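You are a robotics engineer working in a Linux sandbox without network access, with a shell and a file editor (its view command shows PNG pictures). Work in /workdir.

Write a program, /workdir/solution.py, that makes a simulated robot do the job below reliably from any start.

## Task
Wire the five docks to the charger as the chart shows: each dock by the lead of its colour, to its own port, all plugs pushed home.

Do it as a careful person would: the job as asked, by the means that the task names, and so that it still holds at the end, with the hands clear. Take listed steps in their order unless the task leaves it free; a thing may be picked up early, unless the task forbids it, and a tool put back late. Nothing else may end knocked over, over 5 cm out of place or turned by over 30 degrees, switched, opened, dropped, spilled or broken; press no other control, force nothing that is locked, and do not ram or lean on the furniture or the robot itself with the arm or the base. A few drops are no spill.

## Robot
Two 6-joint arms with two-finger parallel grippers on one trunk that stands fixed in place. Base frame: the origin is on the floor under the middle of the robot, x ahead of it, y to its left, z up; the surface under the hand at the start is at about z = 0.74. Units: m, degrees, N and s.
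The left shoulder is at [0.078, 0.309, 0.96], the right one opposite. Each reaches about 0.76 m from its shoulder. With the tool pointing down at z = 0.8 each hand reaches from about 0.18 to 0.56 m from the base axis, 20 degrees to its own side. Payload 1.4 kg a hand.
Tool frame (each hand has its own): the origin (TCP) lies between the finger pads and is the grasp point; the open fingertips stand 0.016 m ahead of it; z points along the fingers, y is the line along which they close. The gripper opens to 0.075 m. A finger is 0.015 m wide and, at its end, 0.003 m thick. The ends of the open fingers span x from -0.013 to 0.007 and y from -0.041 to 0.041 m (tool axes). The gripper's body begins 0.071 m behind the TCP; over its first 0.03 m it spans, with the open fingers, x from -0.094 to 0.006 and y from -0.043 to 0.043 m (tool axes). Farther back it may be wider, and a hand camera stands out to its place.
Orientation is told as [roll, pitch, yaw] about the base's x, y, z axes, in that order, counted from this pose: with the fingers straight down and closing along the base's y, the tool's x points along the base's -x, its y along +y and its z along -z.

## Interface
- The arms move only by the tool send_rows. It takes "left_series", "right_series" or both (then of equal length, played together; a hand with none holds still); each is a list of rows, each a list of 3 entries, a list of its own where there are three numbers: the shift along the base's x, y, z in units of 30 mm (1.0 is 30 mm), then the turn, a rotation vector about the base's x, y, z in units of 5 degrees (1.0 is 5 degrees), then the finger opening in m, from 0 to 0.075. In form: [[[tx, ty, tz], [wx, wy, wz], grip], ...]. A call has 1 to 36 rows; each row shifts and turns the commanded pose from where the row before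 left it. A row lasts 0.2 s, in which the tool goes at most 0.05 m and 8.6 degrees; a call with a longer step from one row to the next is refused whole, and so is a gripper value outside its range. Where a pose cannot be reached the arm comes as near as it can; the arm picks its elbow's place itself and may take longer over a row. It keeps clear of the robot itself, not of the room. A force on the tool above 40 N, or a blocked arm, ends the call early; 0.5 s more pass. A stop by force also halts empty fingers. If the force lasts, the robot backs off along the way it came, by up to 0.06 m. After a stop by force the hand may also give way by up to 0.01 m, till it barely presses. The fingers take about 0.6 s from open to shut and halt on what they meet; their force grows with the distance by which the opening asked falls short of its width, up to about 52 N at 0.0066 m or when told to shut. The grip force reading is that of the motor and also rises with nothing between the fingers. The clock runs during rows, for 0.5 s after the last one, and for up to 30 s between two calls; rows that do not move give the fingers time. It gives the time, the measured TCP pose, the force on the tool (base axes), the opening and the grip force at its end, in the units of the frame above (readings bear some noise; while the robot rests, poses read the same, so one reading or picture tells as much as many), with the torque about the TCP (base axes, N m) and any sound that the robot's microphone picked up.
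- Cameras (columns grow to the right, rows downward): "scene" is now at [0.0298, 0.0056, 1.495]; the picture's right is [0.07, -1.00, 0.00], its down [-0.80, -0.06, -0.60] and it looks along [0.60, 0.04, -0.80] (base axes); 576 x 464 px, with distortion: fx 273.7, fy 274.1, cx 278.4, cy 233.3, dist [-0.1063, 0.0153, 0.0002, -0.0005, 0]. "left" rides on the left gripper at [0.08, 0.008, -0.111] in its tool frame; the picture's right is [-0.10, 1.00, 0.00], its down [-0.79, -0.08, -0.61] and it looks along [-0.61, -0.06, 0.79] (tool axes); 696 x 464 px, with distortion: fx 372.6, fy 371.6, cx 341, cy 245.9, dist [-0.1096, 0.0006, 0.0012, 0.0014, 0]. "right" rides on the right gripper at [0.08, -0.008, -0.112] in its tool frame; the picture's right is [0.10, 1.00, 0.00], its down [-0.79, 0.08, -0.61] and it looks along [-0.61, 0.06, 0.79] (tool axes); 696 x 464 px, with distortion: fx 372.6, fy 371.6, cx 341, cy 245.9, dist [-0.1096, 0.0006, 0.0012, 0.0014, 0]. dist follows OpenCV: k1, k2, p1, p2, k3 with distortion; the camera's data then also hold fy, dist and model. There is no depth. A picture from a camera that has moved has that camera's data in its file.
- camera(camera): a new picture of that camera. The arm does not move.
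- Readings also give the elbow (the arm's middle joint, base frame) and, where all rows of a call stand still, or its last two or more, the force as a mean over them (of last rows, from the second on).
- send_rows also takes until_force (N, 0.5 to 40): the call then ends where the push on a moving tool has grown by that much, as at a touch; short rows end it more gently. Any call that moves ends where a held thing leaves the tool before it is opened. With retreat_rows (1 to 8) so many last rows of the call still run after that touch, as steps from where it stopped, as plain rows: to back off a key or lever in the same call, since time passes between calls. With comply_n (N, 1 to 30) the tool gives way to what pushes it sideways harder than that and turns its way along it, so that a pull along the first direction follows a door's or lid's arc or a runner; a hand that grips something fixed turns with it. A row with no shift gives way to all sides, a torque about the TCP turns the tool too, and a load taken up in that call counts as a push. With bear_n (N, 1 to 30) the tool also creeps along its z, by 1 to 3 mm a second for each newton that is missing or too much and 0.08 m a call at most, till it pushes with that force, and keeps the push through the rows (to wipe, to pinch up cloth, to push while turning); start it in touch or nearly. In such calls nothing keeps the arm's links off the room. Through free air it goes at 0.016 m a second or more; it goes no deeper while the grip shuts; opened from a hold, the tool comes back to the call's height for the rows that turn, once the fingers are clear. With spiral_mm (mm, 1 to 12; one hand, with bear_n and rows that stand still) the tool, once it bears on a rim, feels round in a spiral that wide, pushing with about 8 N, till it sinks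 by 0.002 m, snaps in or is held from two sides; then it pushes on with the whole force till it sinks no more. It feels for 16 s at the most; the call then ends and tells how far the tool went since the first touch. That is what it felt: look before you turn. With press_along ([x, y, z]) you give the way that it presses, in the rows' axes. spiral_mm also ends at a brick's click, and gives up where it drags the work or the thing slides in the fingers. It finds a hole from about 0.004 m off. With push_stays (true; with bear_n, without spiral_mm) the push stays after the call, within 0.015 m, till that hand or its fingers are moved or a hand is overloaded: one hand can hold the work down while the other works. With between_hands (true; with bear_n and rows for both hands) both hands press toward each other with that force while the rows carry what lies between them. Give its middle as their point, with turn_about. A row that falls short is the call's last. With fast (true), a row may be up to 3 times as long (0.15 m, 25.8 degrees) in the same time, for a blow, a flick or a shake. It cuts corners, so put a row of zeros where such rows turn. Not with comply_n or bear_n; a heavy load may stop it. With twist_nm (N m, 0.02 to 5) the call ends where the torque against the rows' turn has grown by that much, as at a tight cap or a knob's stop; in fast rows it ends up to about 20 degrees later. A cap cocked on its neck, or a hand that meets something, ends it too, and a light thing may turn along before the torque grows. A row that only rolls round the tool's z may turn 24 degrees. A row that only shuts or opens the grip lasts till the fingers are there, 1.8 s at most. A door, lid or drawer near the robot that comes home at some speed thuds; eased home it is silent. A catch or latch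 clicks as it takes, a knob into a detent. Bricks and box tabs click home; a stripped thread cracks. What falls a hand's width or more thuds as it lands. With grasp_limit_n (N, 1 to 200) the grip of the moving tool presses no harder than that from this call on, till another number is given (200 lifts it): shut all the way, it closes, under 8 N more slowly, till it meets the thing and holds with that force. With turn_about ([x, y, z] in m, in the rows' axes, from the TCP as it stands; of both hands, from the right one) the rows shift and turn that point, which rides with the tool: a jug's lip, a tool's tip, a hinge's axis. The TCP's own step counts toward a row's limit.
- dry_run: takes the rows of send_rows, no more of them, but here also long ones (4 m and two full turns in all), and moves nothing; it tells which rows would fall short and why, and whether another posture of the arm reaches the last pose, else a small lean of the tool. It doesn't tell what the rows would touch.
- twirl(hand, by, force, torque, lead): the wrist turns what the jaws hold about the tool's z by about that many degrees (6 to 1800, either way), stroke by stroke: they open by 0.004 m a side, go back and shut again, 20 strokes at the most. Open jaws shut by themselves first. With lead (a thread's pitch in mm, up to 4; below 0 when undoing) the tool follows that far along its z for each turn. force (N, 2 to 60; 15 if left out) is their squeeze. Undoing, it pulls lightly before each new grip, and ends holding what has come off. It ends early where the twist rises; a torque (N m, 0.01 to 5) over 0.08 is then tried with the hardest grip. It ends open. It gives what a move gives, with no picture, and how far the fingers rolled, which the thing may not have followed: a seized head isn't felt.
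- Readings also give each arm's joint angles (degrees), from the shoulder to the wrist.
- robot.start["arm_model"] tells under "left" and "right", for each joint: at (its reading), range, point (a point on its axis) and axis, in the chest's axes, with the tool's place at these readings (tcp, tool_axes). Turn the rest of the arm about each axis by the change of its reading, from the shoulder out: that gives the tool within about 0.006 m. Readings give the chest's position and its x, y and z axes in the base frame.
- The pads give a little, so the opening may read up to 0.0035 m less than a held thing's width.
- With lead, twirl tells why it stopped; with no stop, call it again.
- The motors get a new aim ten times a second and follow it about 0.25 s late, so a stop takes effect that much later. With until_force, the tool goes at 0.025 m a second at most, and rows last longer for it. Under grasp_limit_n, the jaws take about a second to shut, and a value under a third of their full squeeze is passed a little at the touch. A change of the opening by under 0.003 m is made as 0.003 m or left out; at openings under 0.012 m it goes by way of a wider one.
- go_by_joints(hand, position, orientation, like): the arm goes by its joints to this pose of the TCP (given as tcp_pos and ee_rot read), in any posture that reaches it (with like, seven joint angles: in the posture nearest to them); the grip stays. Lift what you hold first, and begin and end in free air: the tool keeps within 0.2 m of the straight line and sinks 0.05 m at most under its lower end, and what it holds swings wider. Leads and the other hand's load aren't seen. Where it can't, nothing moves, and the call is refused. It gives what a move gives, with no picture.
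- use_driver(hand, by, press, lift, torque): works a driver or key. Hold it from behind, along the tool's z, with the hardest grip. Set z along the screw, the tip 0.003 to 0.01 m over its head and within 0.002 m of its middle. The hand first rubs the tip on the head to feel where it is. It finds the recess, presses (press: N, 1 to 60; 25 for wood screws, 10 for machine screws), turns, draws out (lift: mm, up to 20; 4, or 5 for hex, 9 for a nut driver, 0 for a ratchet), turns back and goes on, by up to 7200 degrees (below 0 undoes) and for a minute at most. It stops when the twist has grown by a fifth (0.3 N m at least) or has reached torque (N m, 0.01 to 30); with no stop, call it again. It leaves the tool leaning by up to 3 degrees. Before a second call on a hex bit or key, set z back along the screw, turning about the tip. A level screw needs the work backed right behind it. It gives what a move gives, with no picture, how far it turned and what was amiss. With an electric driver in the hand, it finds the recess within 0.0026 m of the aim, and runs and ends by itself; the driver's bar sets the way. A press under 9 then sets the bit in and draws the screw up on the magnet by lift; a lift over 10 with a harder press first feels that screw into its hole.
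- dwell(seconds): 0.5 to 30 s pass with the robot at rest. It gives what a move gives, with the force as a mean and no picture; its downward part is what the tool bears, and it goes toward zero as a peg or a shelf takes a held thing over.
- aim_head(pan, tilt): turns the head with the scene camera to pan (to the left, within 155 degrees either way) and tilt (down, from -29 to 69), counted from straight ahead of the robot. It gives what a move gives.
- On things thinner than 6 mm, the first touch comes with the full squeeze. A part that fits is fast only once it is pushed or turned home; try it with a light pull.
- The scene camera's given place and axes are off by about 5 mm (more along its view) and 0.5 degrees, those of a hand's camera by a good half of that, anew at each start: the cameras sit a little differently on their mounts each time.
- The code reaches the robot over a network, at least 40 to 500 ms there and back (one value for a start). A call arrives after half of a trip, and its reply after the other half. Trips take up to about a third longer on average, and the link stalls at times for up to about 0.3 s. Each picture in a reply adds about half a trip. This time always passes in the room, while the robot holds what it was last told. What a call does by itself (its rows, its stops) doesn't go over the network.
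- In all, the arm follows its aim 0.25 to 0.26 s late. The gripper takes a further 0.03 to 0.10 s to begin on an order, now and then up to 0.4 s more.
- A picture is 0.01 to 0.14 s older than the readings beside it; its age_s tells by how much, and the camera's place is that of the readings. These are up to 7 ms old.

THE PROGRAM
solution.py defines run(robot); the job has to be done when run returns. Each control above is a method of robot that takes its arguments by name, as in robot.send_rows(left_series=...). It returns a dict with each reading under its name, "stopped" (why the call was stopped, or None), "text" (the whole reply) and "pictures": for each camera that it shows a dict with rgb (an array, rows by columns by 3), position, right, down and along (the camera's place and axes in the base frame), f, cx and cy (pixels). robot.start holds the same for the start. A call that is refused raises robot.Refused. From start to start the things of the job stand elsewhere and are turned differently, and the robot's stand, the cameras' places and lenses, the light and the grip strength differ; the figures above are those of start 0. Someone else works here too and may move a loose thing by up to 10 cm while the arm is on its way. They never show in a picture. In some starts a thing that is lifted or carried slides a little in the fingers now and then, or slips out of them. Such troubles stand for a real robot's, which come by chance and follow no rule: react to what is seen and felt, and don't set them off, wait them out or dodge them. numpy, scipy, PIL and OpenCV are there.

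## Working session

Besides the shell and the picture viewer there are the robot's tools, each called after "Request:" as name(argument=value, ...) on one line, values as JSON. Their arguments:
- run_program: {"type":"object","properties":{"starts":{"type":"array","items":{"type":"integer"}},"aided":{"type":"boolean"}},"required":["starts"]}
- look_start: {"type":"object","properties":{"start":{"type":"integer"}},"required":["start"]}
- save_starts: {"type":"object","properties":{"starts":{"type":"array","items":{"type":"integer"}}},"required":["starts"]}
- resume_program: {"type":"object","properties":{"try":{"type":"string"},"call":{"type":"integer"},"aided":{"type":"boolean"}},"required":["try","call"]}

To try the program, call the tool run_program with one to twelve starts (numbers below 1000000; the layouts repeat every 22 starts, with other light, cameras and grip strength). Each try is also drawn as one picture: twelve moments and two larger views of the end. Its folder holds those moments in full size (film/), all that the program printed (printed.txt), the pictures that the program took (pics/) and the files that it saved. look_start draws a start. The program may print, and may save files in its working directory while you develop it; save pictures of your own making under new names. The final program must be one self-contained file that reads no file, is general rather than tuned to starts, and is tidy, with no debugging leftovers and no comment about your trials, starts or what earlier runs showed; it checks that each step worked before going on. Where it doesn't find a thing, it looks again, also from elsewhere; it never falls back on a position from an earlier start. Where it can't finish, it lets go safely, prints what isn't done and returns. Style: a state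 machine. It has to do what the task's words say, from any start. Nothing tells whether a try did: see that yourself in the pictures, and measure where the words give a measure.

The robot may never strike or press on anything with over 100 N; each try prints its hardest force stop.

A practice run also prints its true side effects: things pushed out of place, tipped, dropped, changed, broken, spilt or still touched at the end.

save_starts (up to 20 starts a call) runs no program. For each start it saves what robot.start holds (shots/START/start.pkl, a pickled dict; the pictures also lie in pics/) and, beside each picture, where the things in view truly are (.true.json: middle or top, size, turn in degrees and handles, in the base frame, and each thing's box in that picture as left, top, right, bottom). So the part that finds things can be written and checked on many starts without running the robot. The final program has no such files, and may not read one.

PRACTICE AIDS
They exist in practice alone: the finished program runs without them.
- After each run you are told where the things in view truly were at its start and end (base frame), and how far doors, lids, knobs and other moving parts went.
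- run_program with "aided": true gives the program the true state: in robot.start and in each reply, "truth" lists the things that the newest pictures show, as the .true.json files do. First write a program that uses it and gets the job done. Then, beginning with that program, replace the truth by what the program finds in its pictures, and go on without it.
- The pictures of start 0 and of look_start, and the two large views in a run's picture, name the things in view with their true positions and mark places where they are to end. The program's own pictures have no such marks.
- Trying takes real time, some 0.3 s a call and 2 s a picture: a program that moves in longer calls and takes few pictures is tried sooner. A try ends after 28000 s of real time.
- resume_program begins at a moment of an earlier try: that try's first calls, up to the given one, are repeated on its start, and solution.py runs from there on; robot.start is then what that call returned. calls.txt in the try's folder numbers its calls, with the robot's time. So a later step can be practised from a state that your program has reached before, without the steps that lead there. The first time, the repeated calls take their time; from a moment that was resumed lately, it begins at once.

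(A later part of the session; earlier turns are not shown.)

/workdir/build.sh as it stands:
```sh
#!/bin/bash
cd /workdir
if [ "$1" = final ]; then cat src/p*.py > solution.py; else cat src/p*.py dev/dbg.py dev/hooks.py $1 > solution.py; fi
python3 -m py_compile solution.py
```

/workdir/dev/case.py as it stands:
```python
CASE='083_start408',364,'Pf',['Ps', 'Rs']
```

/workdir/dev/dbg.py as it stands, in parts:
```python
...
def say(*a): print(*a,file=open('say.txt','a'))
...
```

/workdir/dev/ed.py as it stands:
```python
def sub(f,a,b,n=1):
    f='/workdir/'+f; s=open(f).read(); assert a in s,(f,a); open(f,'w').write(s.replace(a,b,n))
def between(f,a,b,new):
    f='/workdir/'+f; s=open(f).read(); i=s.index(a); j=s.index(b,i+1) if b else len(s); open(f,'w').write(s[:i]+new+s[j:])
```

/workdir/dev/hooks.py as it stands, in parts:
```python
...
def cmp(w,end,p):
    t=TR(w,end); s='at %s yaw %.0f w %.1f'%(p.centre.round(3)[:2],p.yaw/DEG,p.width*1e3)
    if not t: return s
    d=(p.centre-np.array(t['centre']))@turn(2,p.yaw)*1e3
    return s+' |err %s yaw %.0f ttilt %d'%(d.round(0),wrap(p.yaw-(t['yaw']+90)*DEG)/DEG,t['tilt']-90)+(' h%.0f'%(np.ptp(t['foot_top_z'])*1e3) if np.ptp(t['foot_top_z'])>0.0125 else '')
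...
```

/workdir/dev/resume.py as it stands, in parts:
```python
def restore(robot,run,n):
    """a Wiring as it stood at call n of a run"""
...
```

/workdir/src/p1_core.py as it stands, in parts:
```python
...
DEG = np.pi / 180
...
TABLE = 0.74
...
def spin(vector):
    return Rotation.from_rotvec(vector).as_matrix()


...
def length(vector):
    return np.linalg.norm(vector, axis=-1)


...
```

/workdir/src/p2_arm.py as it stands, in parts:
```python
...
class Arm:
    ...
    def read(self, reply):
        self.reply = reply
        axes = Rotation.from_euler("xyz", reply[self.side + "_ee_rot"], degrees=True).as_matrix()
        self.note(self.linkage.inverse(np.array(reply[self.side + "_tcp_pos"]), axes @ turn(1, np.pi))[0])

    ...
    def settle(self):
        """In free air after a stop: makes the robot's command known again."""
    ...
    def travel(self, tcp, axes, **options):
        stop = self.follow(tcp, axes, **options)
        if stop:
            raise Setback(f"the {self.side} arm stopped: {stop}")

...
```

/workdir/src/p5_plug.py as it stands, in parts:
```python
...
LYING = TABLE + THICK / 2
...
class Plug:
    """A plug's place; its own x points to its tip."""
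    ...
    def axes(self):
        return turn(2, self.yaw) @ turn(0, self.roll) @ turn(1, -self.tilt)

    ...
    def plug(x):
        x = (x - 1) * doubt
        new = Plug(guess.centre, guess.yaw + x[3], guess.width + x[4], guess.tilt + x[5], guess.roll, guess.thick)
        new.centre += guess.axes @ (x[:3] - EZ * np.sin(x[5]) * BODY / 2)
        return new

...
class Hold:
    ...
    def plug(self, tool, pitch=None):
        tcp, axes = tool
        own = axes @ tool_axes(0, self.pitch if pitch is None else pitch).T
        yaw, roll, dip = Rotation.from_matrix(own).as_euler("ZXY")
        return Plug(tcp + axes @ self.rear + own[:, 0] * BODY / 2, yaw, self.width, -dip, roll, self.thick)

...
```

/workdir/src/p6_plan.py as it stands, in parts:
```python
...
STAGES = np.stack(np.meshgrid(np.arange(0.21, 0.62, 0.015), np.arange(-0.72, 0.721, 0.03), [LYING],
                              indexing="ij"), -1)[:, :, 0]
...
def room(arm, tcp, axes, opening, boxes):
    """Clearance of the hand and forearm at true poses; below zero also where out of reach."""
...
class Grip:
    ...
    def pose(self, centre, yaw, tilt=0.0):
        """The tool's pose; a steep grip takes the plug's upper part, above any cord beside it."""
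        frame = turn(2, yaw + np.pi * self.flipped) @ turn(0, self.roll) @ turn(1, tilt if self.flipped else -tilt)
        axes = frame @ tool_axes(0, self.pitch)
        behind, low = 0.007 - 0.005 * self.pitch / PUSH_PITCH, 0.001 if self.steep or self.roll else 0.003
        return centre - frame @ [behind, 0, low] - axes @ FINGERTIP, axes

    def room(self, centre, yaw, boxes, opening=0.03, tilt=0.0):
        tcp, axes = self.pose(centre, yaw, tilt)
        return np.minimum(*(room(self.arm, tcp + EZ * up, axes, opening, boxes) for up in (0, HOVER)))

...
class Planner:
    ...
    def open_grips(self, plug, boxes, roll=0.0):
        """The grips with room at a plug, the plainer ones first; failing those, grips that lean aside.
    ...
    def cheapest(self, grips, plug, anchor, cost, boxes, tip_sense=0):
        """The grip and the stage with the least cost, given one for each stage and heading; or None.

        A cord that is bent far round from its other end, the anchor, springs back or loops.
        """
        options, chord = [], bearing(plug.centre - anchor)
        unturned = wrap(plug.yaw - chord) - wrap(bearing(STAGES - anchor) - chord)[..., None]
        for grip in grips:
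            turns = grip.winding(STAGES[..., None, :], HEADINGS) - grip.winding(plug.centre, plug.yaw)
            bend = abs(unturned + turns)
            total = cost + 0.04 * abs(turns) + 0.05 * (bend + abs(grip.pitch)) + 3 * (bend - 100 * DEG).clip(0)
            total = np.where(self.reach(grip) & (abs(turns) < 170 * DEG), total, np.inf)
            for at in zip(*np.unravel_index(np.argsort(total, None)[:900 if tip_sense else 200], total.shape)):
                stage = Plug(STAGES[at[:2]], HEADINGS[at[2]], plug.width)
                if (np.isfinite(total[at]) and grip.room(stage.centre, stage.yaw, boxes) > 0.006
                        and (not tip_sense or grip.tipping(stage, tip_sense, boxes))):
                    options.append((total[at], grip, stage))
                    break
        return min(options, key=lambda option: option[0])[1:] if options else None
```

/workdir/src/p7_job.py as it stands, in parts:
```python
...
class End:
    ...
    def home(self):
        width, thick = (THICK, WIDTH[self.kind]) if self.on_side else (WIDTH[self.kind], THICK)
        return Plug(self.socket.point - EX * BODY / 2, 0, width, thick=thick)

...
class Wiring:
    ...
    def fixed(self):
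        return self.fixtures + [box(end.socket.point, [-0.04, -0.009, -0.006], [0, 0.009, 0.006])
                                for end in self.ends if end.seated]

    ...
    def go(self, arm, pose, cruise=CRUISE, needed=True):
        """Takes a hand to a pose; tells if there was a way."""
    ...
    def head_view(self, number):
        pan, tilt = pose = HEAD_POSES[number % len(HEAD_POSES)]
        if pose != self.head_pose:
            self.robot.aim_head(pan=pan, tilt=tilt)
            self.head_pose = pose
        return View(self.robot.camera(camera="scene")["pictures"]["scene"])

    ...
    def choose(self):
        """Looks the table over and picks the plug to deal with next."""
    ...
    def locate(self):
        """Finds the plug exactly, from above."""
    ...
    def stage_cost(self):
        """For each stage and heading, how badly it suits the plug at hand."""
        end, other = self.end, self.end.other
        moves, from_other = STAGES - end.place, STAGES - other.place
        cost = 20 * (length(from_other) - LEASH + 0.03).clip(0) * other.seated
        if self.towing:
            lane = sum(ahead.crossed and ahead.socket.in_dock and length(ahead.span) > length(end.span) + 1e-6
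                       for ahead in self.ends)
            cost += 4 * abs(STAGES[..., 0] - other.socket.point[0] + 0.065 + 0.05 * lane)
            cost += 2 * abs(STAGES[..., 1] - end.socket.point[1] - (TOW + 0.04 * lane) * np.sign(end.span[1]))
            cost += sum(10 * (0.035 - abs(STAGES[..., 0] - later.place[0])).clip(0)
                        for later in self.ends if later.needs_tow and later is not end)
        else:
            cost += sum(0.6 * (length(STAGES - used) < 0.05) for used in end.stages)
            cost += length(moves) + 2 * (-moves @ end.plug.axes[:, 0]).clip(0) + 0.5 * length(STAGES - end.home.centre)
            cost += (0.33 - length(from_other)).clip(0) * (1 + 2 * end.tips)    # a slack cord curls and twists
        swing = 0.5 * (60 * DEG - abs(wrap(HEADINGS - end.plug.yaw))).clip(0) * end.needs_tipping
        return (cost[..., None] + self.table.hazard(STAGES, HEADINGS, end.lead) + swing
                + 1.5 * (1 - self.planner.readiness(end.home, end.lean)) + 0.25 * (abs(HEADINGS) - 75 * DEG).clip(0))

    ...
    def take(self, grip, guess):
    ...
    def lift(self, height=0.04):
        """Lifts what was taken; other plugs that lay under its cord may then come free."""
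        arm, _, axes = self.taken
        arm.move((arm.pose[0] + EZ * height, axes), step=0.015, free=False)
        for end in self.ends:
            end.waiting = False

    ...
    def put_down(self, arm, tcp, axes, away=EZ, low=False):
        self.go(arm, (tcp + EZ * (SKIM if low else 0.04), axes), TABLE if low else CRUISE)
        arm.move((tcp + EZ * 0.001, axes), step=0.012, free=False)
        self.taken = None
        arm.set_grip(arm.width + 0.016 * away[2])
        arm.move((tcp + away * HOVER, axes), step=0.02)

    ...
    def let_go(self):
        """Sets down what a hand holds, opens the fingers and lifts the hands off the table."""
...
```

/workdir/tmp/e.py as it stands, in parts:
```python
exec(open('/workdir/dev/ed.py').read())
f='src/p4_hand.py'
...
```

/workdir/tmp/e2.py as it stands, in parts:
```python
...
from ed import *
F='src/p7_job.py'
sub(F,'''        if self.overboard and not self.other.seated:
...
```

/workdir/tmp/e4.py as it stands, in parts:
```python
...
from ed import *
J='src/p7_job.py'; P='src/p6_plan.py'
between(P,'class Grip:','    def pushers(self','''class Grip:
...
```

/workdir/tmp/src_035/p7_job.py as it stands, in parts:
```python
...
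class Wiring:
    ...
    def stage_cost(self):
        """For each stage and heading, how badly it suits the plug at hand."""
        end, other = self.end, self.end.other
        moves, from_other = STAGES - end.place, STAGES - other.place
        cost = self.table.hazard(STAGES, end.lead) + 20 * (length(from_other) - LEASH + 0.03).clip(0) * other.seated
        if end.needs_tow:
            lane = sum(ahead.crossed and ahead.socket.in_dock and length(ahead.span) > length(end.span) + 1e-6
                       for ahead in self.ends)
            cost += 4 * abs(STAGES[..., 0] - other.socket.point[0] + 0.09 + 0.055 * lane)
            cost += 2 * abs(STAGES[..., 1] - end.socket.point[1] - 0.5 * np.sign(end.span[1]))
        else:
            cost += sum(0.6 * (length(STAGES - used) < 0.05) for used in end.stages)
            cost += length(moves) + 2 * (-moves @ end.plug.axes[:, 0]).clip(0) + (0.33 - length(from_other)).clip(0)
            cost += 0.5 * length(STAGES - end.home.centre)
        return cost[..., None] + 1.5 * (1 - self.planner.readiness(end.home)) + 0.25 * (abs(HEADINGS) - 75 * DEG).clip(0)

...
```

View /workdir/tmp/a.png

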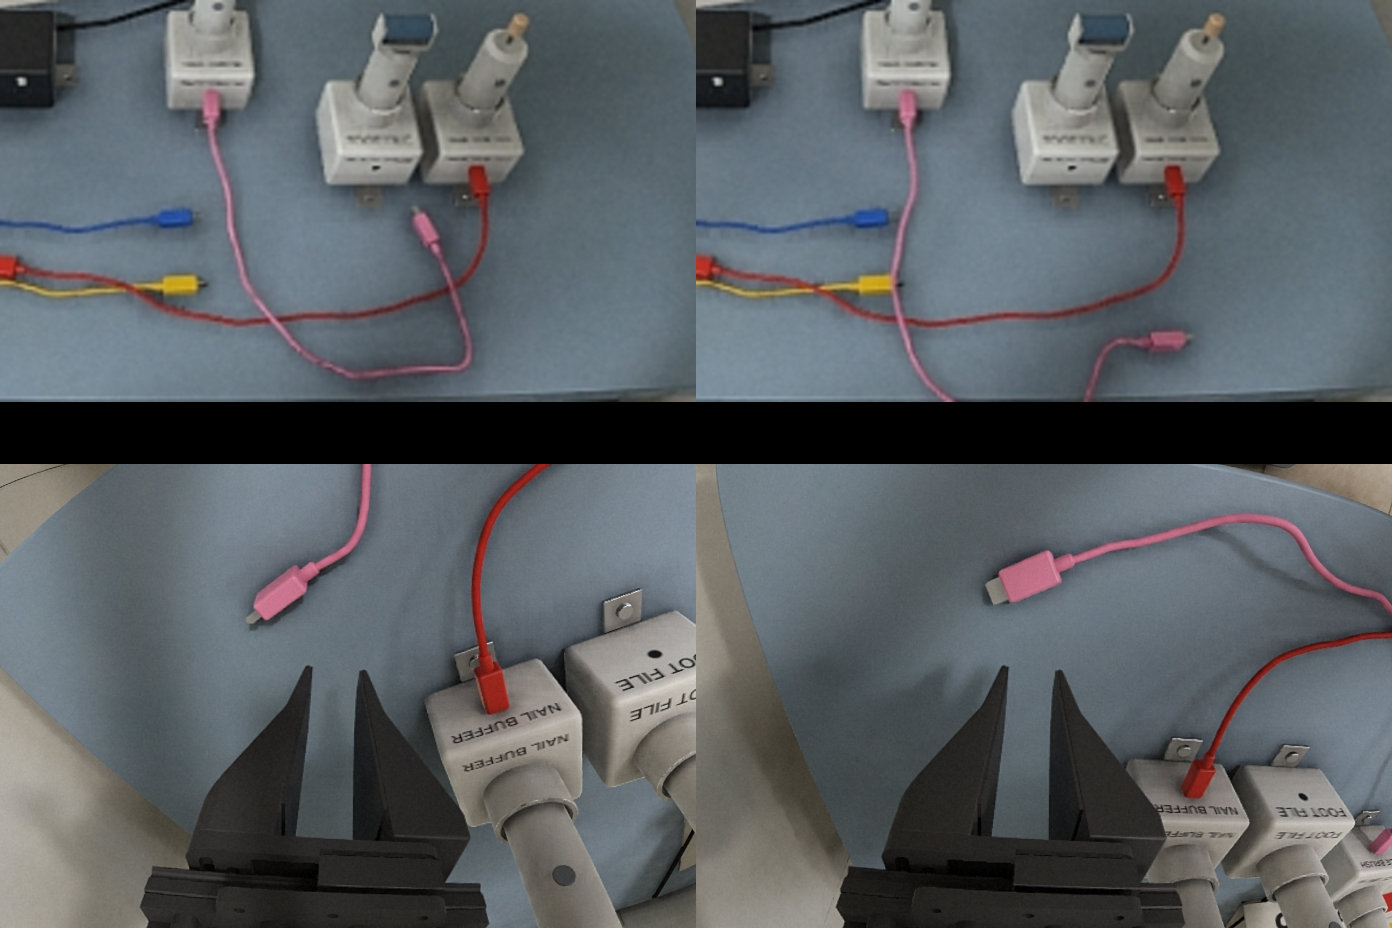

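```bash
cd /workdir && python3 - <<'E'
exec(open('dev/ed.py').read())
sub('src/p7_job.py','''            cost += length(moves) + 2 * (-moves @ end.plug.axes[:, 0]).clip(0) + 0.5 * length(STAGES - end.home.centre)
            cost += (0.33 - length(from_other)).clip(0) * (1 + 2 * end.tips)    # a slack cord curls and twists
''','''            cost += length(moves) + 2 * (-moves @ end.plug.axes[:, 0]).clip(0) + (0.33 - length(from_other)).clip(0)
            cost += 0.5 * length(STAGES - end.home.centre)
''')
sub('src/p6_plan.py','[:900 if tip_sense else 200]','[:200]')
E
diff <(cat tmp/src_078/p[1-6]*.py) <(cat src/p[1-6]*.py) && echo same
cat > dev/x14.py <<'E'

def run(robot):
    RUN,N,NAME,SEAT=CASE
    w=restore(robot,RUN,N); w.t0=time.time()
    for a in w.arms: a.settle()
    for k in SEAT: w.by[k].seated=True
    w.head_pose=None; w.LIMIT=9999; e=w.by[NAME]; say(w.arms[1].linkage.limits/DEG)
    try: w.choose()
    except Setback: w.let_go(); w.choose()
    for sense in (1,1,-1,-1):
      try:
        w.end=e; w.towing=False; e.tries=e.fumbles=0
        s=w.locate()
        if s.__name__!='plan': s=s()
        say('##',cmp(w,e,e.plug))
        grips=[g for g in w.planner.open_grips(e.plug,w.fixed()) if not g.flipped and g.arm.side=='right']
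        g=max(grips,key=lambda g:g.pitch); arm=g.arm; w.stage=True
        w.take(g,e.plug); w.lift(); say('pitch',g.pitch/DEG,arm.width)
        best=None
        for x,y in ((0.42,-0.45),(0.45,-0.48),(0.39,-0.42)):
          for yaw in np.arange(-75,31,15)*DEG:
            for tilt in (0,20*DEG,40*DEG):
                c=np.array([x,y,TABLE+0.13]); tcp,axes=g.pose(c,yaw,tilt); axis=Plug(c,yaw,0.017,tilt).axes[:,0]
                rolls=np.arange(0,181,6)*DEG; R=np.array([spin(axis*sense*r) for r in rolls])
                P,A=c+R@(tcp-c),R@axes; ok=room(arm,P,A,0.02,w.fixed())>0.012
                k=np.argmin(np.r_[ok,False])
                if best is None or k>best[0]: best=k,P[:k],A[:k],(x,y,yaw/DEG,tilt/DEG)
        k,P,A,what=best; say('twist',sense*6*(k-1),what)
        w.go(arm,(P[0],A[0])); arm.travel(P,A,hold=5); w.head_view(0); arm.travel(P[::-1],A[::-1])
        stage=Plug([0.42,-0.47,LYING],-45*DEG,0.017)
        w.put_down(arm,*g.pose(stage.centre,stage.yaw)); e.plug=stage; w.choose()
      except Setback as s: say('!!',s); w.let_go(); w.choose()
    w.end=e; w.locate(); say('##',cmp(w,e,e.plug))
E
./build.sh "dev/resume.py dev/case.py dev/x14.py"
```

```text
same
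```

Request:
resume_program(try="083_start408", call=364, aided=true)

```text
start 408: the program ran to its end; ended at 1035 s after 83 calls; force stops 1, the hardest at 41 N; side effects: none; picture: runs/085_start408/film.png
truly, at the start (base frame, m): blue lead middle [0.388, 0.178, 0.742]; blue flat plug middle [0.376, 0.424, 0.745], turned 3.0 degrees; blue small plug middle [0.4, -0.068, 0.745], turned -177.0 degrees; green lead middle [0.29, 0.14, 0.742]; green flat plug middle [0.281, 0.386, 0.745], turned 2.0 degrees; green small plug middle [0.298, -0.105, 0.745], turned -178.0 degrees; pink lead middle [0.45, 0.103, 0.742]; pink flat plug middle [0.445, 0.349, 0.745], turned 1.0 degrees; pink small plug middle [0.454, -0.143, 0.745], turned -179.0 degrees; yellow lead middle [0.333, 0.181, 0.742]; yellow flat plug middle [0.33, 0.427, 0.745], turned 1.0 degrees; yellow small plug middle [0.338, -0.066, 0.745], turned -179.0 degrees; red lead middle [0.371, 0.011, 0.742]; red flat plug middle [0.358, 0.257, 0.745], turned 3.0 degrees; red small plug middle [0.382, -0.234, 0.745], turned -177.0 degrees; cordless flosser middle [0.483, 0.44, 0.881], turned -90.0 degrees
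truly, at the end (base frame, m): blue lead middle [0.372, 0.18, 0.742]; blue flat plug middle [0.37, 0.422, 0.745], turned -12.0 degrees; blue small plug middle [0.4, -0.064, 0.745], turned -175.0 degrees; green lead middle [0.278, 0.369, 0.742]; green flat plug middle [0.325, 0.598, 0.745], turned -30.0 degrees; green small plug middle [0.292, 0.129, 0.745], turned -176.0 degrees; pink lead middle [0.373, -0.264, 0.757]; pink flat plug middle [0.417, -0.468, 0.748], turned -123.0 degrees; pink small plug middle [0.501, -0.1, 0.773], turned -89.0 degrees; yellow lead middle [0.331, 0.18, 0.742]; yellow flat plug middle [0.33, 0.427, 0.745], turned 1.0 degrees; yellow small plug middle [0.339, -0.066, 0.745], turned -177.0 degrees; red lead middle [0.331, -0.152, 0.748]; red flat plug middle [0.355, 0.087, 0.746], turned -7.0 degrees; red small plug middle [0.42, -0.33, 0.774], turned -90.0 degrees; cordless nail buffer middle [0.483, -0.33, 0.861], turned -90.0 degrees
```

```bash
cd /workdir && cat runs/085_start408/say.txt | cut -c1-170
```

```text
[[-147.9908  173.0092]
 [ -88.0061  117.9939]
 [ -11.7643  161.2357]
 [ -74.2313  101.7687]
 [   1.997   177.997 ]
 [-117.9983  118.0017]]
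STOP stopped in row 14 (right hand): the force on the tool passed its limit at 41 N (the readings are from after the stop); the commanded pose is now the measured one
## at [ 0.399 -0.292] yaw 14 w 11.0 |err [ 9. -4. -4.] yaw 7 ttilt -2 h20
    land [ 0.8  0.7 -0.4] fixed
    ROLL on its side 75
pitch 48.0 0.01
twist 84 (0.42, -0.45, np.float64(-14.999999999999998), 0.0)
## at [ 0.417 -0.465] yaw -44 w 13.1 |err [ 3. -2. -3.] yaw -15 ttilt 0 h17
    land [-1.3 -0.2 -1.1] 
    ROLL on its side 90
pitch 48.0 0.01
twist 84 (0.42, -0.45, np.float64(-14.999999999999998), 0.0)
## at [ 0.418 -0.467] yaw -44 w 13.1 |err [ 3. -1. -3.] yaw -11 ttilt 0 h17
    land [-1.1  1.2 -0. ] 
    ROLL on its side 90
pitch 48.0 0.01
twist -78 (0.39, -0.42, np.float64(-14.999999999999998), 0.0)
## at [ 0.418 -0.472] yaw -46 w 13.3 |err [ 4. -2. -3.] yaw -11 ttilt 0 h17
    land [-1.2  1.1 -1.1] 
    ROLL on its side 90
pitch 48.0 0.01
twist -78 (0.39, -0.42, np.float64(-14.999999999999998), 0.0)
## at [ 0.418 -0.471] yaw -46 w 13.2 |err [ 3. -1. -3.] yaw -13 ttilt 0 h17
```

```bash
cd /workdir && awk 'length>120' src/*.py; ./build.sh final && cp solution.py tmp/final_086.py && mkdir -p tmp/src_086 && cp src/*.py tmp/src_086/ && diff tmp/final_079.py solution.py; python3 -m pyflakes solution.py 2>&1 | head; grep -n "open(\|pickle\|truth\|say(" solution.py; wc -l solution.py
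```

```text
1403a1404
> PULLS = [8, 14, 20, 26, 32]                     # newtons
1407a1409
> HANG = 0.54                                     # a lead hangs free from a hand this far above the table
1457,1458c1459,1460
<         if self.overboard and not self.other.seated:
<             step = -1,
---
>         if self.overboard:
>             step = -1, self.other.seated
1623a1626,1632
>     def follow_cord(self, end):
>         """Places a plug that does not show by where its cord runs."""
>         point = self.table.free_end(end.lead, end.plug and end.place, end.other.place)
>         if point is not None:
>             end.plug = Plug(point, bearing(point - end.other.place), WIDTH[end.kind])
>             end.overboard = self.table.margin(point) < BRINK
> 
1636,1640c1645,1647
<             point = None if plug else self.table.free_end(end.lead, end.plug and end.place, end.other.place)
<             end.overboard = point is not None and self.table.margin(point) < BRINK
<             if point is not None:
<                 plug = Plug(point, bearing(point - end.other.place), WIDTH[end.kind])
<             end.plug = plug or end.plug
---
>             end.plug, end.overboard = plug or end.plug, False
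>             if plug is None:
>                 self.follow_cord(end)
1730c1737,1739
<         return self.tug
---
>         if (self.table.margin(self.table.cord(end.lead)) < BRINK).any():
>             self.follow_cord(end)
>         return self.unplug if self.dangles() and end.other.seated else self.tug
1928,1930c1937
<         """Lifts a dangling cord above a pose, as high as its other end allows, to bring its plug in."""
<         other = self.end.other
<         slack = length(arm.pose[0] - other.place) if other.seated else np.inf
---
>         """Lifts a dangling cord high above a pose, to bring its plug in."""
1932c1939
<             if length(high - other.place) < slack and self.go(arm, (high, axes), TABLE, needed=False):
---
>             if self.go(arm, (high, axes), TABLE, needed=False):
2044c2051
<         """Pushes the plug along its socket once; tells if it snapped."""
---
>         """Pushes the plug along its socket once; gives what was heard."""
2051c2058
<         return any("snap" in sound for sound in arm.heard[heard:])
---
>         return " ".join(arm.heard[heard:])
2070c2077
<             if self.stroke(force, rocking):
---
>             if "snap" in self.stroke(force, rocking):
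2135,2139c2142,2143
<     def reseat(self):
<         """Takes a plug that hangs in its socket, sets it straight and pushes it home, to be looked at again.
< 
<         One that stays stuck is drawn out and put in afresh.
<         """
---
>     def take_in_socket(self):
>         """Takes the plug that is in its socket and sets it straight; gives the arm and its pose."""
2141d2144
<         end.reseats += 1
2147a2151,2164
>         return arm, tcp, axes
> 
>     def draw_out(self, arm, tcp, axes):
>         arm.move((tcp - EX * self.back_off(arm, tcp, axes, 0.03), axes), step=0.005, free=False)
>         self.taken = arm, *self.grip.pose((self.end.home.centre - EX * 0.05) * [1, 1, 0] + EZ * LYING, 0)
> 
>     def reseat(self):
>         """Pushes a plug that hangs in its socket home, to be looked at again.
> 
>         One that stays stuck is drawn out and put in afresh.
>         """
>         end = self.end
>         end.reseats += 1
>         arm, tcp, axes = self.take_in_socket()
2149c2166
<             self.aim = tcp + EX * (point[0] - end.plug.tip[0]), axes
---
>             self.aim = tcp + EX * (end.socket.point[0] - end.plug.tip[0]), axes
2151,2152c2168
<         arm.move((tcp - EX * self.back_off(arm, tcp, axes, 0.03), axes), step=0.005, free=False)
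<         self.taken = arm, *self.grip.pose((end.home.centre - EX * 0.05) * [1, 1, 0] + EZ * LYING, 0)
---
>         self.draw_out(arm, tcp, axes)
2154a2171,2202
> 
>     def unplug(self):
>         """Pulls out the seated plug of a lead whose other one dangles, so as to lift the whole lead by it."""
>         self.end.tries += 3
>         end = self.end = self.end.other
>         end.plug = end.home
>         arm, tcp, axes = self.take_in_socket()
>         self.aim = tcp - EX * self.back_off(arm, tcp, axes, 0.024), axes
>         if not any("pop" in self.stroke(-force) or arm.pose[0][0] < tcp[0] - 0.008 for force in PULLS):
>             raise Setback(f"{end.name} does not come out")
>         end.seated = end.snapped = False
>         self.draw_out(arm, tcp, axes)
>         return self.hoist
> 
>     def hoist(self):
>         """Lifts a lead till it hangs free above a clear spot, from where it is laid down on the way to its socket.
> 
>         The hanging plug comes to lie flat if the hand points along that way.
>         """
>         end, arm, table = self.end, self.grip.arm, self.table
>         yaws, ways = np.arange(-60, 61, 15) * DEG, end.home.centre - STAGES
>         highs, axes = STAGES + EZ * HANG + EX * 0.03, tool_axes(yaws, 90 * DEG)
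>         cost = (abs(length(ways) - 0.38) + 0.5 * length(STAGES - end.other.home.centre)
>                 + 5 * (0.14 - table.margin(STAGES)).clip(0) + table.hazard(STAGES, HEADINGS, end.lead).min(-1)
>                 + 5 * (0.08 - gap(STAGES[..., None, :], 0, self.fixed())).clip(0) + 5 * (0.22 - length(ways)).clip(0))
>         cost = cost[..., None] + 0.5 * abs(wrap(yaws - bearing(ways)[..., None]))
>         cost[room(arm, highs[..., None, :], axes, arm.grip, self.obstacles(arm)) < 0.02] = np.inf
>         *spot, yaw = np.unravel_index(cost.argmin(), cost.shape)
>         arm.settle()
>         self.go(arm, (arm.pose[0] * [1, 1, 0] + EZ * (LYING + HANG), tool_axes(0, 90 * DEG)), needed=False)
>         self.go(arm, (highs[tuple(spot)], axes[yaw]), needed=False)
>         return self.carry
python3.13: No module named pyflakes
2256 solution.py
```

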